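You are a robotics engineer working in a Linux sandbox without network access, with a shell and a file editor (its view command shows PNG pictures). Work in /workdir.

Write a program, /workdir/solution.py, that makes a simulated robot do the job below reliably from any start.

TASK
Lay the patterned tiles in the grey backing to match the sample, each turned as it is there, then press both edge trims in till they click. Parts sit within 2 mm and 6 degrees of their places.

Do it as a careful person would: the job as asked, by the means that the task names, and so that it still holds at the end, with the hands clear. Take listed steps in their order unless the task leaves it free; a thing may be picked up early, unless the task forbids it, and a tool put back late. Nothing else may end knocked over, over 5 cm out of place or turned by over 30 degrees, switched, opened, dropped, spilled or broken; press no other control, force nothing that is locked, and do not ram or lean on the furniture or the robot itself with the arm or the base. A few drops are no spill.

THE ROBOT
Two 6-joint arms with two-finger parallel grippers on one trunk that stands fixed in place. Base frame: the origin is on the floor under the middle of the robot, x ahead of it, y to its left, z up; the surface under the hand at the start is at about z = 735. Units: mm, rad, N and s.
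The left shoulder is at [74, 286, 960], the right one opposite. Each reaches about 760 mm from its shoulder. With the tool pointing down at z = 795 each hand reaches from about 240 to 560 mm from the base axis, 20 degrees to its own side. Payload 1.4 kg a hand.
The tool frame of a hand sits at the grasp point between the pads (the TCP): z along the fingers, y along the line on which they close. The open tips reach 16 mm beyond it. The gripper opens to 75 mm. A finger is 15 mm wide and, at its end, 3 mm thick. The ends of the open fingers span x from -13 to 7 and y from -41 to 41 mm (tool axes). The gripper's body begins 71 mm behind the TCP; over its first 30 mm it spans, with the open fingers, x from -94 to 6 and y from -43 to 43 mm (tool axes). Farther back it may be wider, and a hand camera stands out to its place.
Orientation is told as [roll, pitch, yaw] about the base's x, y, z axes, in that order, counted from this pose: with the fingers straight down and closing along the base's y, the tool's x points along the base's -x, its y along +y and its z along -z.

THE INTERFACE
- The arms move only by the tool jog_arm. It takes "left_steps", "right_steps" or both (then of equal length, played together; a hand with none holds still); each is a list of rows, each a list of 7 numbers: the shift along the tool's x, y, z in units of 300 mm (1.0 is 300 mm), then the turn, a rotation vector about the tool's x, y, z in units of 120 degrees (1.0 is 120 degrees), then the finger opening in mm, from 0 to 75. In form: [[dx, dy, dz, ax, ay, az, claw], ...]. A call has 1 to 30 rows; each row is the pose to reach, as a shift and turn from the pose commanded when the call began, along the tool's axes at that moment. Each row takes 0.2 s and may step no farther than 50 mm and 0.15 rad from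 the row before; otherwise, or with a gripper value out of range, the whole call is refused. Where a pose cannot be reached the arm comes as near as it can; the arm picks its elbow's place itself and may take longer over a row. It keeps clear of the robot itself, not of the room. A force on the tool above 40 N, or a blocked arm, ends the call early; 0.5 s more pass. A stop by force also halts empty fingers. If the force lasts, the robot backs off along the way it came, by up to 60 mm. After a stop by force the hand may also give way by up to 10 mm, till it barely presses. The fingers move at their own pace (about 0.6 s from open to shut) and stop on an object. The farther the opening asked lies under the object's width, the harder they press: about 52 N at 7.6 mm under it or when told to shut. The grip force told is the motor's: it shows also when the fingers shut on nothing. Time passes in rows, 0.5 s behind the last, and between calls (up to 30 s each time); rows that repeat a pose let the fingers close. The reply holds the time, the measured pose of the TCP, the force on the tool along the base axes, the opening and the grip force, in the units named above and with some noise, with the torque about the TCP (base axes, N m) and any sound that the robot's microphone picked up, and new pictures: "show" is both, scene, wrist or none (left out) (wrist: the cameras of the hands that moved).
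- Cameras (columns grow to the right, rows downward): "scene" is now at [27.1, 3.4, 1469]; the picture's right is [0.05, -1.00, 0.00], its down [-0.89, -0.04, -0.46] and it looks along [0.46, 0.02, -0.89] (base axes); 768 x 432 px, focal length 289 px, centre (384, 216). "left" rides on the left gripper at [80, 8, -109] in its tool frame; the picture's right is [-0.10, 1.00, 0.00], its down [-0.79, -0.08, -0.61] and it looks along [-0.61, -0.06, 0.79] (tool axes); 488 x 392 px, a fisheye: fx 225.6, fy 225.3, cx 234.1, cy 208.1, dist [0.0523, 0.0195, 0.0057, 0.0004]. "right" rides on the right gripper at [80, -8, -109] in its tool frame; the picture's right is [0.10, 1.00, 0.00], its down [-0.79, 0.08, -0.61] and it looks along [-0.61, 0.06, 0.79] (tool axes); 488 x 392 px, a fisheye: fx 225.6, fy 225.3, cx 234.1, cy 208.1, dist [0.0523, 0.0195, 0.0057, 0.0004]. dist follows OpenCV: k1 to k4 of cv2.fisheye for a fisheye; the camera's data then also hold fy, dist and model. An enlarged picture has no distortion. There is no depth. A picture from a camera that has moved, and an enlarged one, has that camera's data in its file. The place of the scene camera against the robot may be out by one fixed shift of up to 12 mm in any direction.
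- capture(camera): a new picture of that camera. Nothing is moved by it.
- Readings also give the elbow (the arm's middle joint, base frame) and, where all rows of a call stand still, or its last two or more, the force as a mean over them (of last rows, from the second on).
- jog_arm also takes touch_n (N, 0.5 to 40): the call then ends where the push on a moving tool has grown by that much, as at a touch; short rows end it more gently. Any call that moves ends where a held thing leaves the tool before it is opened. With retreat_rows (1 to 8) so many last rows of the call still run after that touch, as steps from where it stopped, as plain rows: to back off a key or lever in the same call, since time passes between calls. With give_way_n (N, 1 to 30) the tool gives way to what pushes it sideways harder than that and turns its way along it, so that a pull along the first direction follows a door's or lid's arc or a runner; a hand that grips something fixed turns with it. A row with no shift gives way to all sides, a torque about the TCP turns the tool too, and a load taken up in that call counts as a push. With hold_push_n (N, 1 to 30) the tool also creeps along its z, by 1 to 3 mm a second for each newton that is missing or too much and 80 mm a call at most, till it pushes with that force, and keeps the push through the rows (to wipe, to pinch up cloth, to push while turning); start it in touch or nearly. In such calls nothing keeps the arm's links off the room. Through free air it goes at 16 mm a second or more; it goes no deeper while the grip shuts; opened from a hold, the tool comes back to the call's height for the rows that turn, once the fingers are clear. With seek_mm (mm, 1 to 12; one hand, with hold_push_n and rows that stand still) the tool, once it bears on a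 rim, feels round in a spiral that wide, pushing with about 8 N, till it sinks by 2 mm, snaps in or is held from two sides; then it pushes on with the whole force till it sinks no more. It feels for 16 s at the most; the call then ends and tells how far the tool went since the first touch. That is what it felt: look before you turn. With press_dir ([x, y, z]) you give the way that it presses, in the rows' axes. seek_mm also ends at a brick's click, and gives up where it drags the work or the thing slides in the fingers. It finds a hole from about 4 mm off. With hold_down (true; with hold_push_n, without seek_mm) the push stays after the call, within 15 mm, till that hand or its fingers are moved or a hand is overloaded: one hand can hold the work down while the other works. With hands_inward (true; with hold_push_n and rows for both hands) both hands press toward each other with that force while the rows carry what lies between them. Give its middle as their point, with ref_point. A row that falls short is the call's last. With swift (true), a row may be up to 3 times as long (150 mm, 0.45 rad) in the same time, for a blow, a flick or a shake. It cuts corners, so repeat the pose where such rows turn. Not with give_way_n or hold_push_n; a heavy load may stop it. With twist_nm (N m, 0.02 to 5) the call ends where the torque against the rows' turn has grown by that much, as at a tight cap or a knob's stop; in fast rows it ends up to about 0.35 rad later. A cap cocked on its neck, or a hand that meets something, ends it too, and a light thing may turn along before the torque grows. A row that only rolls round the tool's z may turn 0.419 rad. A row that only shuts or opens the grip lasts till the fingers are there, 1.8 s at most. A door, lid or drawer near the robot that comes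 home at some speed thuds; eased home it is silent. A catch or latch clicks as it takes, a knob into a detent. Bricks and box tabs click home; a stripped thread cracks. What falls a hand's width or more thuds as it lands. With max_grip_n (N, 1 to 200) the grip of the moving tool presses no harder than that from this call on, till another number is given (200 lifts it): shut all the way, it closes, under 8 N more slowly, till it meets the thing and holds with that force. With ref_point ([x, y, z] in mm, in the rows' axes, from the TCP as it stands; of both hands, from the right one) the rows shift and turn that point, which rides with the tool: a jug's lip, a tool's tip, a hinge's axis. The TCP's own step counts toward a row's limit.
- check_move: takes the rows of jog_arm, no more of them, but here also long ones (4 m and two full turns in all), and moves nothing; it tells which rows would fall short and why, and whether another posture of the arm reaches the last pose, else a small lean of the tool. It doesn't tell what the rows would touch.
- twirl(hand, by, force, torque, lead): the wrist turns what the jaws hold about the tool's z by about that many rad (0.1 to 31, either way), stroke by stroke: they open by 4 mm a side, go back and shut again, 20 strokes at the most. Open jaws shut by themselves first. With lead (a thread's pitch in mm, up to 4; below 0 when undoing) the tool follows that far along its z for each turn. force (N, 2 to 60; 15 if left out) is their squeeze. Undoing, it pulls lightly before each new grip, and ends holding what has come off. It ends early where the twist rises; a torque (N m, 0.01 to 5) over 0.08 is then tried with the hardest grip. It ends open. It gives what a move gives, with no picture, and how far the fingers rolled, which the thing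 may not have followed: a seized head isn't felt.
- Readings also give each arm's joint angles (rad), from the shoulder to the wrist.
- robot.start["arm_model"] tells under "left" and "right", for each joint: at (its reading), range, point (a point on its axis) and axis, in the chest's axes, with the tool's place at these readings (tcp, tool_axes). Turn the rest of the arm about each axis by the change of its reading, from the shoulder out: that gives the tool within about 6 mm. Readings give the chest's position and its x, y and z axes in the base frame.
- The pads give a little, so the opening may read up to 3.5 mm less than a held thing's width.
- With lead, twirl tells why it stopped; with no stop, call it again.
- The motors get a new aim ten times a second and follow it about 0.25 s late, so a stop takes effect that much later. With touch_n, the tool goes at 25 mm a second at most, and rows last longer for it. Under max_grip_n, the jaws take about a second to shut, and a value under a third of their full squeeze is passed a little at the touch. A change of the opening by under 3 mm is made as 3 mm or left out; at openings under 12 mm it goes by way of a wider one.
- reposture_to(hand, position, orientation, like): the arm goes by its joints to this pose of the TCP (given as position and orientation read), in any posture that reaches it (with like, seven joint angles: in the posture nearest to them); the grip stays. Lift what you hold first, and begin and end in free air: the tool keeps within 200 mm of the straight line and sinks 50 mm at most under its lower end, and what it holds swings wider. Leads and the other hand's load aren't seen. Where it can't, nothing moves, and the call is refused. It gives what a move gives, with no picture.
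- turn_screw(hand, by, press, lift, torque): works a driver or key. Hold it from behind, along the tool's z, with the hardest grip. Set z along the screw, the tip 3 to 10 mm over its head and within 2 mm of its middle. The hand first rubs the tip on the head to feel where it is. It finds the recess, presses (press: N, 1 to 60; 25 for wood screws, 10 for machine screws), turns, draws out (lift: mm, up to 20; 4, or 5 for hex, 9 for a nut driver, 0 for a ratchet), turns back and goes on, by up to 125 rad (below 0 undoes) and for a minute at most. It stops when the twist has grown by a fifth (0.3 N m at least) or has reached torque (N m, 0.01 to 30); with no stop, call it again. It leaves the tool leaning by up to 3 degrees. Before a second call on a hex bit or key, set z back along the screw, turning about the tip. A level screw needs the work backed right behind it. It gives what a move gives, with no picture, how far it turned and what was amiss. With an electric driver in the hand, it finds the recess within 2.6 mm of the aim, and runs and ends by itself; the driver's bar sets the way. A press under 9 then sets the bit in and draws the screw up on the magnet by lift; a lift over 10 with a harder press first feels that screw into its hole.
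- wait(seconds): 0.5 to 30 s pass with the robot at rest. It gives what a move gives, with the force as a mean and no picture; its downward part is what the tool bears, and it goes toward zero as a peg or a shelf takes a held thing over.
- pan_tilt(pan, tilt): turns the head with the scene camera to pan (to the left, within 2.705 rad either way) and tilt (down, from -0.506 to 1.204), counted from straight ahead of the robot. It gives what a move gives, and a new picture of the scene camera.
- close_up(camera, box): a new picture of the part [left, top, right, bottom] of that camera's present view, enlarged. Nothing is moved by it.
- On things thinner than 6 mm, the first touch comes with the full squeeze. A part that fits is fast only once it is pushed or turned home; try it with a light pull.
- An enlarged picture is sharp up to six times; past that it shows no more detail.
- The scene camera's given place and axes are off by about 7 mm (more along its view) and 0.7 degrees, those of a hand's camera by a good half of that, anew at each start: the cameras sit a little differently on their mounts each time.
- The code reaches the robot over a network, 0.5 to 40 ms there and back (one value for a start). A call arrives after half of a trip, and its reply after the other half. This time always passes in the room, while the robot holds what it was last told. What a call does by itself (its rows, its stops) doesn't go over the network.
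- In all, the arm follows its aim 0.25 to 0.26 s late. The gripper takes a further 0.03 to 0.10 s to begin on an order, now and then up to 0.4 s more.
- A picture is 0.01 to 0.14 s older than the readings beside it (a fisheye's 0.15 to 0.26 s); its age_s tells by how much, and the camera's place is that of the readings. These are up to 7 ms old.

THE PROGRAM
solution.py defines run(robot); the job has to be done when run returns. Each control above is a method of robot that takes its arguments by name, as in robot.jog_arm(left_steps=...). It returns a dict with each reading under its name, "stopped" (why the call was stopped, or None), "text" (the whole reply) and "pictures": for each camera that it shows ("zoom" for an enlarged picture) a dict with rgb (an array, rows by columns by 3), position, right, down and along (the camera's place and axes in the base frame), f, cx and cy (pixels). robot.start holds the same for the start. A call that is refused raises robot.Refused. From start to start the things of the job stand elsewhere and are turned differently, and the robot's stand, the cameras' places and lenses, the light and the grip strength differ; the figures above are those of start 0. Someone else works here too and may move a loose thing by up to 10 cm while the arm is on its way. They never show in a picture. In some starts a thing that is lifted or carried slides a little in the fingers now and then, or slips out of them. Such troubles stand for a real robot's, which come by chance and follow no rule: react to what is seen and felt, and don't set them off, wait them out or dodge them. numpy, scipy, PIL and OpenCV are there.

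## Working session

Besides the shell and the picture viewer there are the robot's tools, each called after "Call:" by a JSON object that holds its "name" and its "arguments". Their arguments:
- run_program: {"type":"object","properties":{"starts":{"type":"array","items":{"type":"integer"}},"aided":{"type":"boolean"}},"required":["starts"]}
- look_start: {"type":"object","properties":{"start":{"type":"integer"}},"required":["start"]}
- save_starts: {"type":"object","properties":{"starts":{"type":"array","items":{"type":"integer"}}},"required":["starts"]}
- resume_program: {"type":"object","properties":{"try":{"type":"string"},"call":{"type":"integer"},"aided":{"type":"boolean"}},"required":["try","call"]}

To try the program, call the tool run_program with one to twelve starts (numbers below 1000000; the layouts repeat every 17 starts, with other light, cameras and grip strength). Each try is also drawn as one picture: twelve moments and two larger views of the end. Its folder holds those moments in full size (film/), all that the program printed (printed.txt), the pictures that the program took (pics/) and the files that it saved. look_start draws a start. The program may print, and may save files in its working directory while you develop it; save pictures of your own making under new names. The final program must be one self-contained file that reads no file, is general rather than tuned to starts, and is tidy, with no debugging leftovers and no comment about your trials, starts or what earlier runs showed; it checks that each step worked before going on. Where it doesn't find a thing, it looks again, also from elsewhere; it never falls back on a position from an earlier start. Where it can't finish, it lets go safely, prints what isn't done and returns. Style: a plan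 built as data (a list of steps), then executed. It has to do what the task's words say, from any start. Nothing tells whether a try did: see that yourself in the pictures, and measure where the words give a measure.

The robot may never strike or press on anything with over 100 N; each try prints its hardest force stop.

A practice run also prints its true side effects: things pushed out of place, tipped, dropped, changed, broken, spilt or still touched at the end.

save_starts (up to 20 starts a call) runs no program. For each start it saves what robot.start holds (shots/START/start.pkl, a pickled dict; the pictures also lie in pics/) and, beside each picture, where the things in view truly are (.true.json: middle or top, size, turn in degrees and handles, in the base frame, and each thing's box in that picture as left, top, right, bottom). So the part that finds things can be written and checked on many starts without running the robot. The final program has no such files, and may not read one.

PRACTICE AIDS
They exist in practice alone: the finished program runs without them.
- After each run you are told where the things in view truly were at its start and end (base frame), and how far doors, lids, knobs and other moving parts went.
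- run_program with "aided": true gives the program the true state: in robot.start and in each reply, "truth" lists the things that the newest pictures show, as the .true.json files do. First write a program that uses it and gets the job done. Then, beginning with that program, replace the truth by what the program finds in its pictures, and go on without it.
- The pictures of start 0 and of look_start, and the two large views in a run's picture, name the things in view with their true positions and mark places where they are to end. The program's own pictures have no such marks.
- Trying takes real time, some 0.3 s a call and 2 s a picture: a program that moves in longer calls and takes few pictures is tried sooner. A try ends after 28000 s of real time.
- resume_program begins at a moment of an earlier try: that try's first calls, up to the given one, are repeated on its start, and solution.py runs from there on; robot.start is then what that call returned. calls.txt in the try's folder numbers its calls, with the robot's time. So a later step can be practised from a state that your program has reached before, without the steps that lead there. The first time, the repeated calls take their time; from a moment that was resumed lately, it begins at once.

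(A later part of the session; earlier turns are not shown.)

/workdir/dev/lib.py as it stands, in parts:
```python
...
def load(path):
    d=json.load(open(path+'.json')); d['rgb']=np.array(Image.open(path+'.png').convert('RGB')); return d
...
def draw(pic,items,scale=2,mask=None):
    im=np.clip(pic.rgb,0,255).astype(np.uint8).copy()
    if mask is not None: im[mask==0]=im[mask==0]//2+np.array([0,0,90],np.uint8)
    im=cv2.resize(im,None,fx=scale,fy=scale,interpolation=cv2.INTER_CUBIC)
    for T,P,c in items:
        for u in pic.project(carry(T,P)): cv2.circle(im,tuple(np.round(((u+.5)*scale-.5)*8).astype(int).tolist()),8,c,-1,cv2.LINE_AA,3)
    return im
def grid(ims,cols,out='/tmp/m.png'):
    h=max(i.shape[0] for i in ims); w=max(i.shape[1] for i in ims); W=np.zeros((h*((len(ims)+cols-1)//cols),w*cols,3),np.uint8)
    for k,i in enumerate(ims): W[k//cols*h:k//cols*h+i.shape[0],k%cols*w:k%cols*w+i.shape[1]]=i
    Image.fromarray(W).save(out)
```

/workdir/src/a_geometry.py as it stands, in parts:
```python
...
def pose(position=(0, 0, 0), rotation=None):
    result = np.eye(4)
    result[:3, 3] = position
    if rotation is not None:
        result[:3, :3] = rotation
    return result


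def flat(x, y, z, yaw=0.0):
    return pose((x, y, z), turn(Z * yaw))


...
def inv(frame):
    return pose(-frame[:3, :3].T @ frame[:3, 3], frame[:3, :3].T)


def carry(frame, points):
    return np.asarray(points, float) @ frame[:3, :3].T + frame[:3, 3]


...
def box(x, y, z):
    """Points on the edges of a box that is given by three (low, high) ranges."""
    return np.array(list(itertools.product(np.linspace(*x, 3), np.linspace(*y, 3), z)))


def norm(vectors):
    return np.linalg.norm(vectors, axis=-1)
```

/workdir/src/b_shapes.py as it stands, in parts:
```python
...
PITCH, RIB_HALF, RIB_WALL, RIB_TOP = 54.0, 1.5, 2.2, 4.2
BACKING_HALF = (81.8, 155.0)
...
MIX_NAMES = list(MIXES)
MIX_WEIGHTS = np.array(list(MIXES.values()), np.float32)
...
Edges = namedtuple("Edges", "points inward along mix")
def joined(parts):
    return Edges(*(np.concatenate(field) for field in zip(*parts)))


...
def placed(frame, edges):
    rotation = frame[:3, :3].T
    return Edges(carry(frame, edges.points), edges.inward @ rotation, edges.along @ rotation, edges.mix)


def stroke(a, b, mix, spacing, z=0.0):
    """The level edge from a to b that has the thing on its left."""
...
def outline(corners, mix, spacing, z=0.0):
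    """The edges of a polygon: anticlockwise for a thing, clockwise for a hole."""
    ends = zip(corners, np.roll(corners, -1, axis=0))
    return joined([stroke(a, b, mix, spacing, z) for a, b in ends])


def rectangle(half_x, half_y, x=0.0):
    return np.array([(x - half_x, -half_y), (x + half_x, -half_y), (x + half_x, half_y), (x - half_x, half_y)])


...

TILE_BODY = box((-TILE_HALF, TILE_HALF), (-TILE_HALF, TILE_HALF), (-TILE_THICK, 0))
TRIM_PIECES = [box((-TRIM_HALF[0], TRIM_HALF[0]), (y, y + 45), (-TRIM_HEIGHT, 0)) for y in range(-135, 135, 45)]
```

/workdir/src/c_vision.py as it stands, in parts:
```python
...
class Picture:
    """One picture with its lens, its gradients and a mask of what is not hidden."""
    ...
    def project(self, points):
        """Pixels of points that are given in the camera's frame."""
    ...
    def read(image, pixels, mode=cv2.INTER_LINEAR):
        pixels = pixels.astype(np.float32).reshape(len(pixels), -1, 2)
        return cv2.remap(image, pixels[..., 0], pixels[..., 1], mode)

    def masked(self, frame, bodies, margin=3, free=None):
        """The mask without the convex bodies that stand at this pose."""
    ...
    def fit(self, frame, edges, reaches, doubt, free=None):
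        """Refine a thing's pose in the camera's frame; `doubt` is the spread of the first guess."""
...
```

View /tmp/m.png

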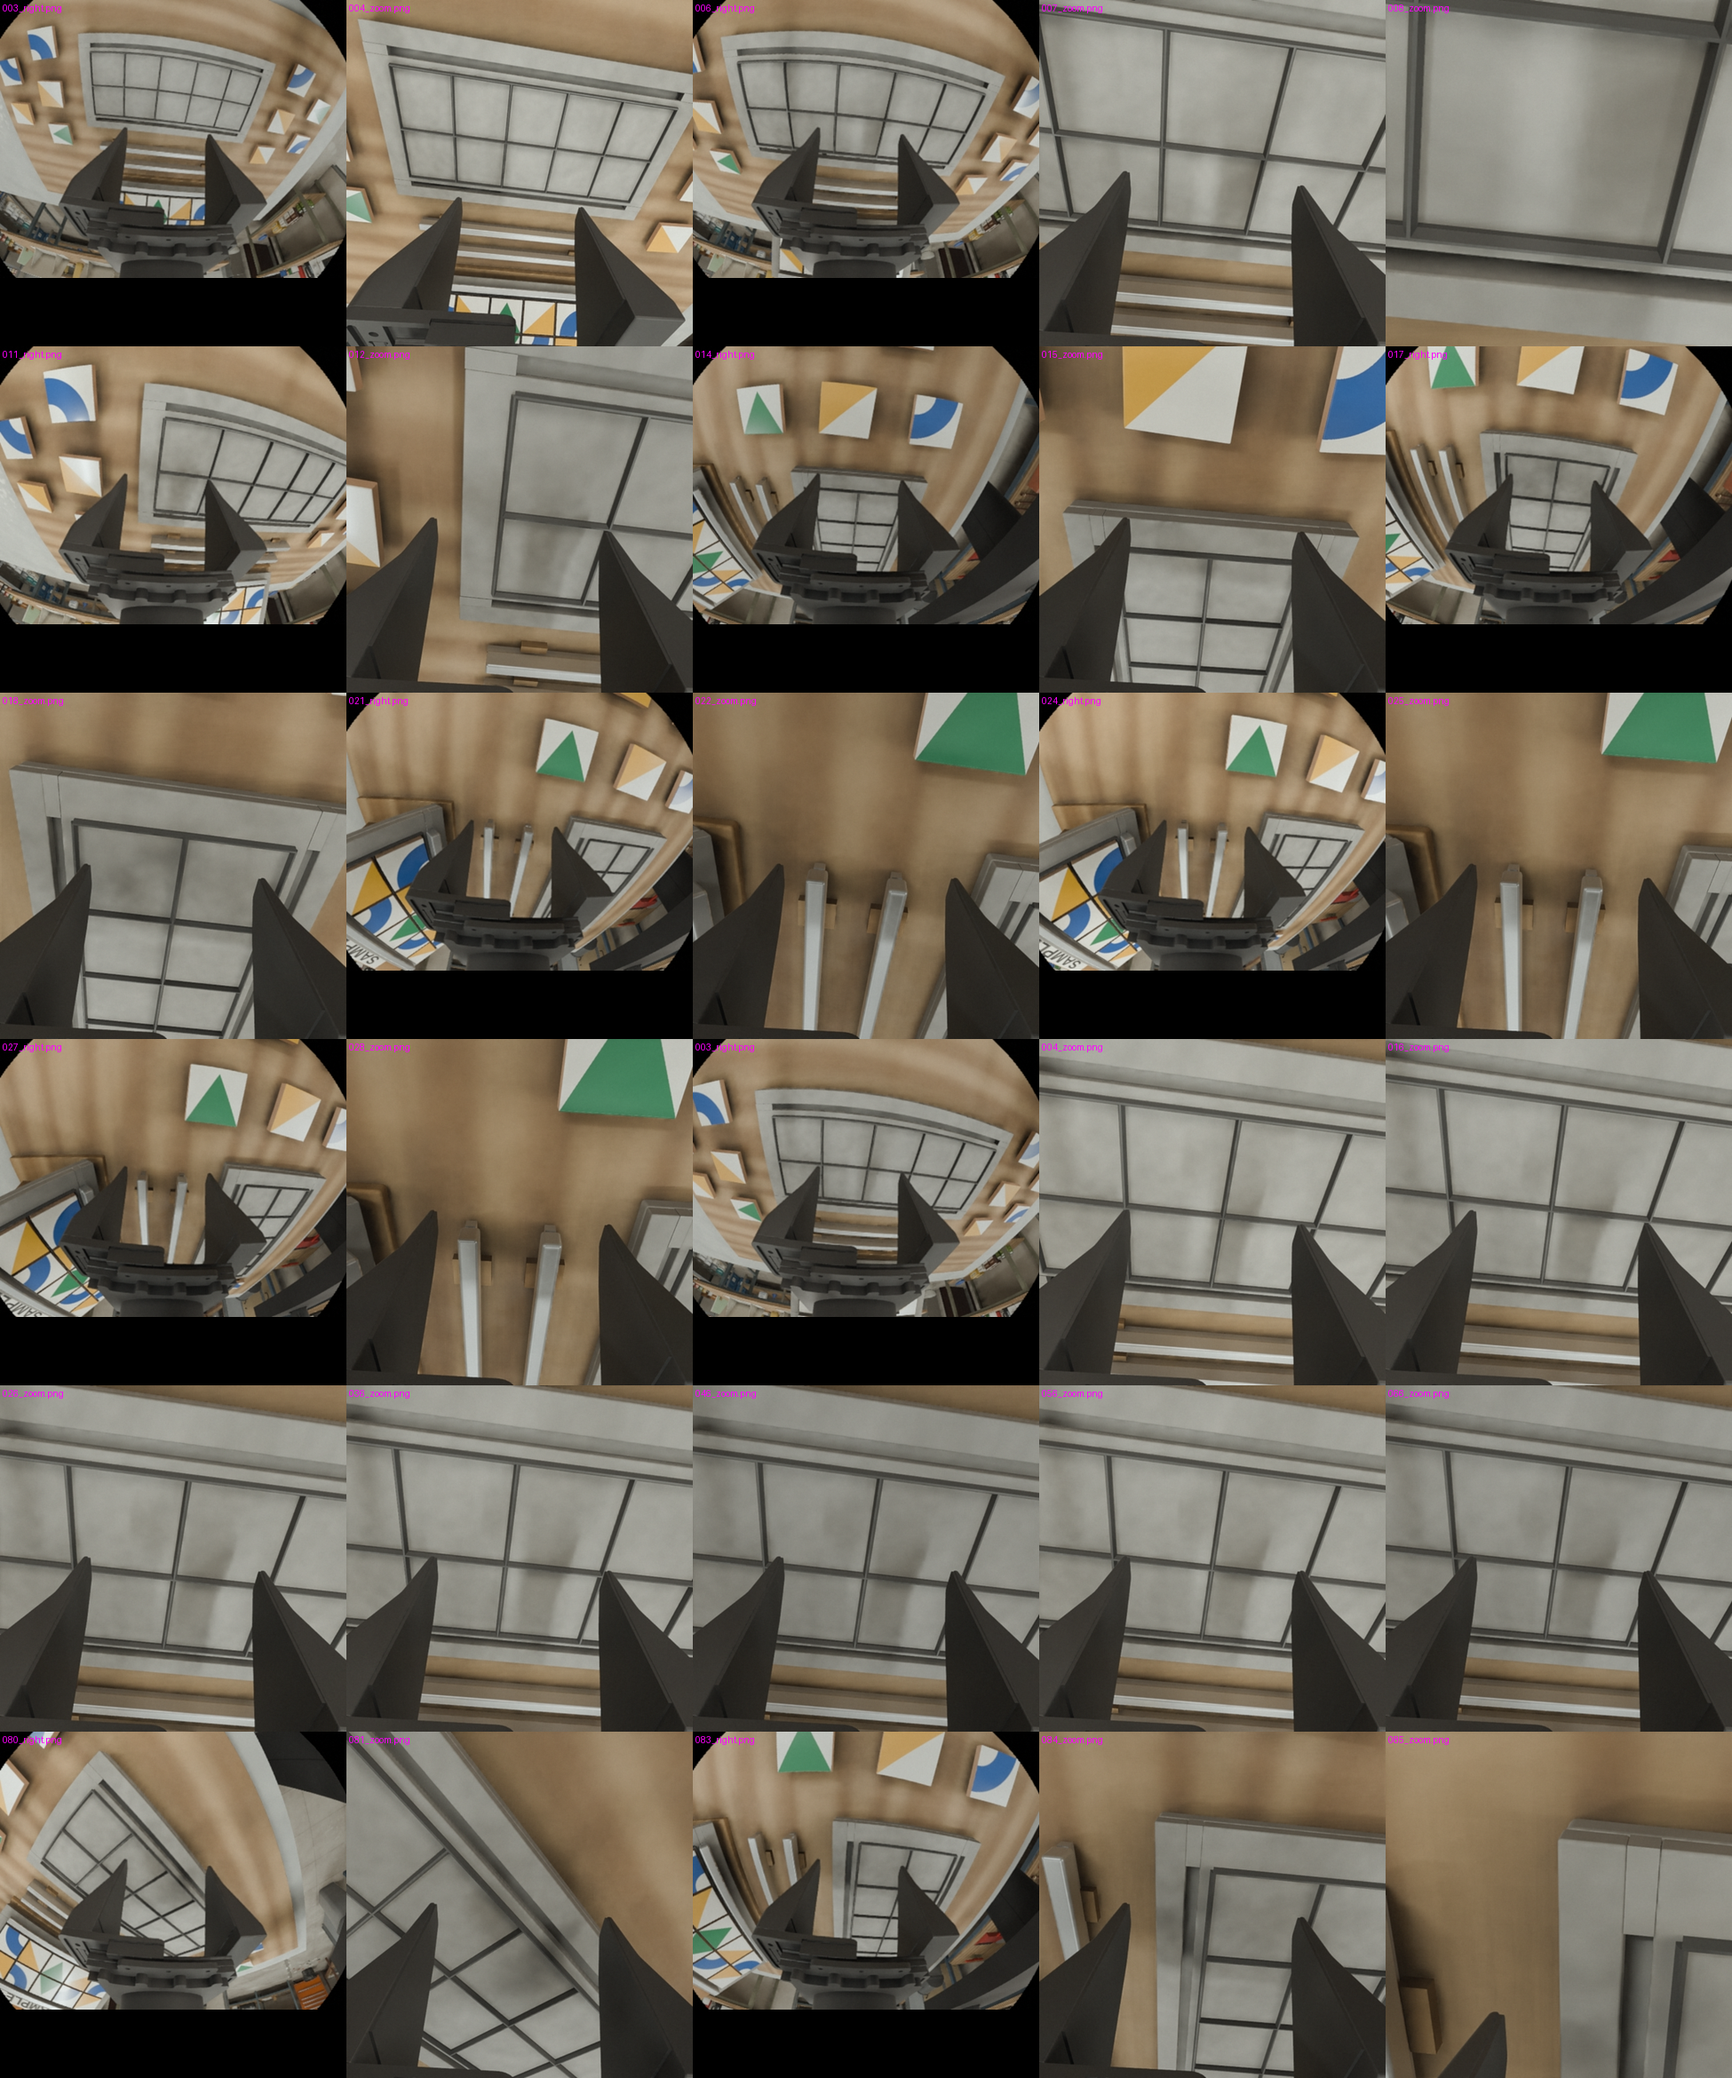

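```bash
cd /workdir; python3 - <<'EOF'
s=open('src/b_shapes.py').read()
s=s.replace('''TILE_BODY = box(''','''def rough_backing_edges():
    """A few edges of the backing that are enough to search for it."""
    spans = [((x + 2.5, 135), (x + 2.5, -135)) for x in (-PITCH, 0, PITCH)]
    spans += [((-PITCH, y + 2.5), (PITCH, y + 2.5)) for y in (np.arange(6) - 2.5) * PITCH]
    half = joined([stroke(a, b, "pale", 18) for a, b in spans])
    return joined([half, placed(flat(0, 0, 0, np.pi), half), outline(rectangle(*BACKING_HALF), "pale", 12)])


# Straight pieces of one finger's outline, from its pad's plane: ends, the way in, and points on it.
FINGER_OUTLINE = [((7.1, 3.08, 14), (7.05, 6.76, -6), -Y, 10), ((7.4, 8.45, -14), (7.4, 12.7, -24), -Y, 5),
                  ((5, 0.05, 15.77), (-1.5, 0.05, 15.71), Y, 6), ((-5, 0.04, 14.48), (-15, 0.04, 3.27), Y, 6),
                  ((7, 1.7, 16), (7, 2.1, 16), -Z, 3)]
FINGER_HULLS = [[(7, 0, 16), (7, 2.7, 16), (-4, 0, 16), (-4, 2.7, 16), (7, 0, -11), (7, 7.7, -11), (-28, 0, -11)],
                [(7, 0, -11), (7, 7.7, -11), (-28, 0, -11), (7, 0, -66), (7, 30, -52), (7, 30, -66), (-76, 0, -66)]]
PALM = box((-94, 10), (-50, 50), (-170, -64))
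TIP = 16.0


def finger_edges(gap):
    """The outline of both fingers in the tool's frame, as the hand's camera sees it."""
    parts = []
    for (a, b, inward, count), side in itertools.product(FINGER_OUTLINE, ((1, 1, 1), (1, -1, 1))):
        points = (np.linspace(a, b, count) + Y * gap / 2) * side
        along = (points[-1] - points[0]) / norm(points[-1] - points[0])
        parts.append(Edges(points, np.tile(inward * side, (count, 1)), np.tile(along, (count, 1)),
                           np.full(count, MIX_NAMES.index("dark"))))
    return joined(parts)


def hand_bodies(gap):
    return [PALM] + [(np.array(hull) + Y * gap / 2) * (1, side, 1) for hull in FINGER_HULLS for side in (1, -1)]


TILE_BODY = box(''')
open('src/b_shapes.py','w').write(s)
EOF
cat > dev/t3.py <<'EOF'
exec(open('/workdir/dev/lib.py').read())
G=pickle.load(open('/tmp/G.pkl','rb'))
def mount(p,Xn,g):
    e=finger_edges(g); 
    shifts=np.array(list(itertools.product(np.arange(-9,9.1,1.),np.arange(-9,9.1,1.),np.arange(-15,15.1,2.5))))
    T=inv(Xn); P=carry(T,e.points)[None]+shifts[:,None]; U=p.project(P)
    u0=p.project(carry(T,e.points)); al=p.project(carry(T,e.points+.1*e.along))-u0; n=al[:,::-1]*(-1,1)/norm(al)[:,None]
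    n*=np.sign(np.sum((p.project(carry(T,e.points+.1*e.inward))-u0)*n,1))[:,None]
    sl=[cv2.GaussianBlur(s@MIX_WEIGHTS[4],(0,0),1.5) for s in p.slopes]; mag=np.sqrt(sl[0]**2+sl[1]**2+2**2)
    sc=sum(p.read(sl[k]/mag,U)*n[:,k] for k in(0,1)).mean(1)
    r=p.fit(pose(shifts[sc.argmax()])@T,e,(2,1,.6),[5,5,5,.008,.008,.008]); return r,sc.max()
M={}
for k in G:
    g,d,Xn=G[k][0]; t=time.time(); r,sc=mount(Picture(d),Xn,75); print(k,r.support,sc,inv(r.frame)[:3,3],time.time()-t); M[k]=inv(r.frame)
pickle.dump(M,open('/tmp/M.pkl','wb'))
ims=[]
for s in(1,8,11):
    st,out=pickle.load(open(f'runs/005_start{s}/out.pkl','rb'))
    for n in('left','right'):
        p=Picture(st['pictures'][n]); r,sc=mount(p,G[s,n][0][2],75); print('fisheye',s,n,r.support,inv(r.frame)[:3,3]-M[s,n][:3,3])
        ims.append(draw(p,[],1.3,p.masked(inv(M[s,n]),hand_bodies(75),2)))
for k in list(G)[:3]:
    g,d,Xn=G[k][2]; p=Picture(d); ims.append(draw(p,[],1.3,p.masked(inv(M[k]),hand_bodies(g),2)))
grid(ims,3)
EOF
python3 dev/t3.py
```

```text
(1, 'left') 0.9655172413793104 0.8489384687258628 [  78.3     5.63 -104.85] 0.03519034385681152
(1, 'right') 1.0 0.9589464794679814 [  76.76   -8.68 -108.31] 0.022264957427978516
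(8, 'left') 0.9482758620689655 0.8472908148424366 [  78.35   11.73 -109.88] 0.023094654083251953
(8, 'right') 1.0 0.9382231301872118 [  86.71  -12.24 -116.65] 0.02530050277709961
(11, 'left') 0.9827586206896551 0.9252056005985149 [  79.41    7.91 -105.61] 0.022415637969970703
(11, 'right') 0.9655172413793104 0.8971213197129553 [  77.79   -8.79 -107.64] 0.02285933494567871
fisheye 1 left 1.0 [-0.26 -0.02  0.42]
fisheye 1 right 0.9833333333333333 [-0.22  0.1   0.24]
fisheye 8 left 1.0 [-0.24  0.37  0.51]
fisheye 8 right 1.0 [-0.62  0.51  0.49]
fisheye 11 left 0.9666666666666667 [-0.17  0.25  0.39]
fisheye 11 right 0.9333333333333333 [-0.36  0.25  0.17]
```

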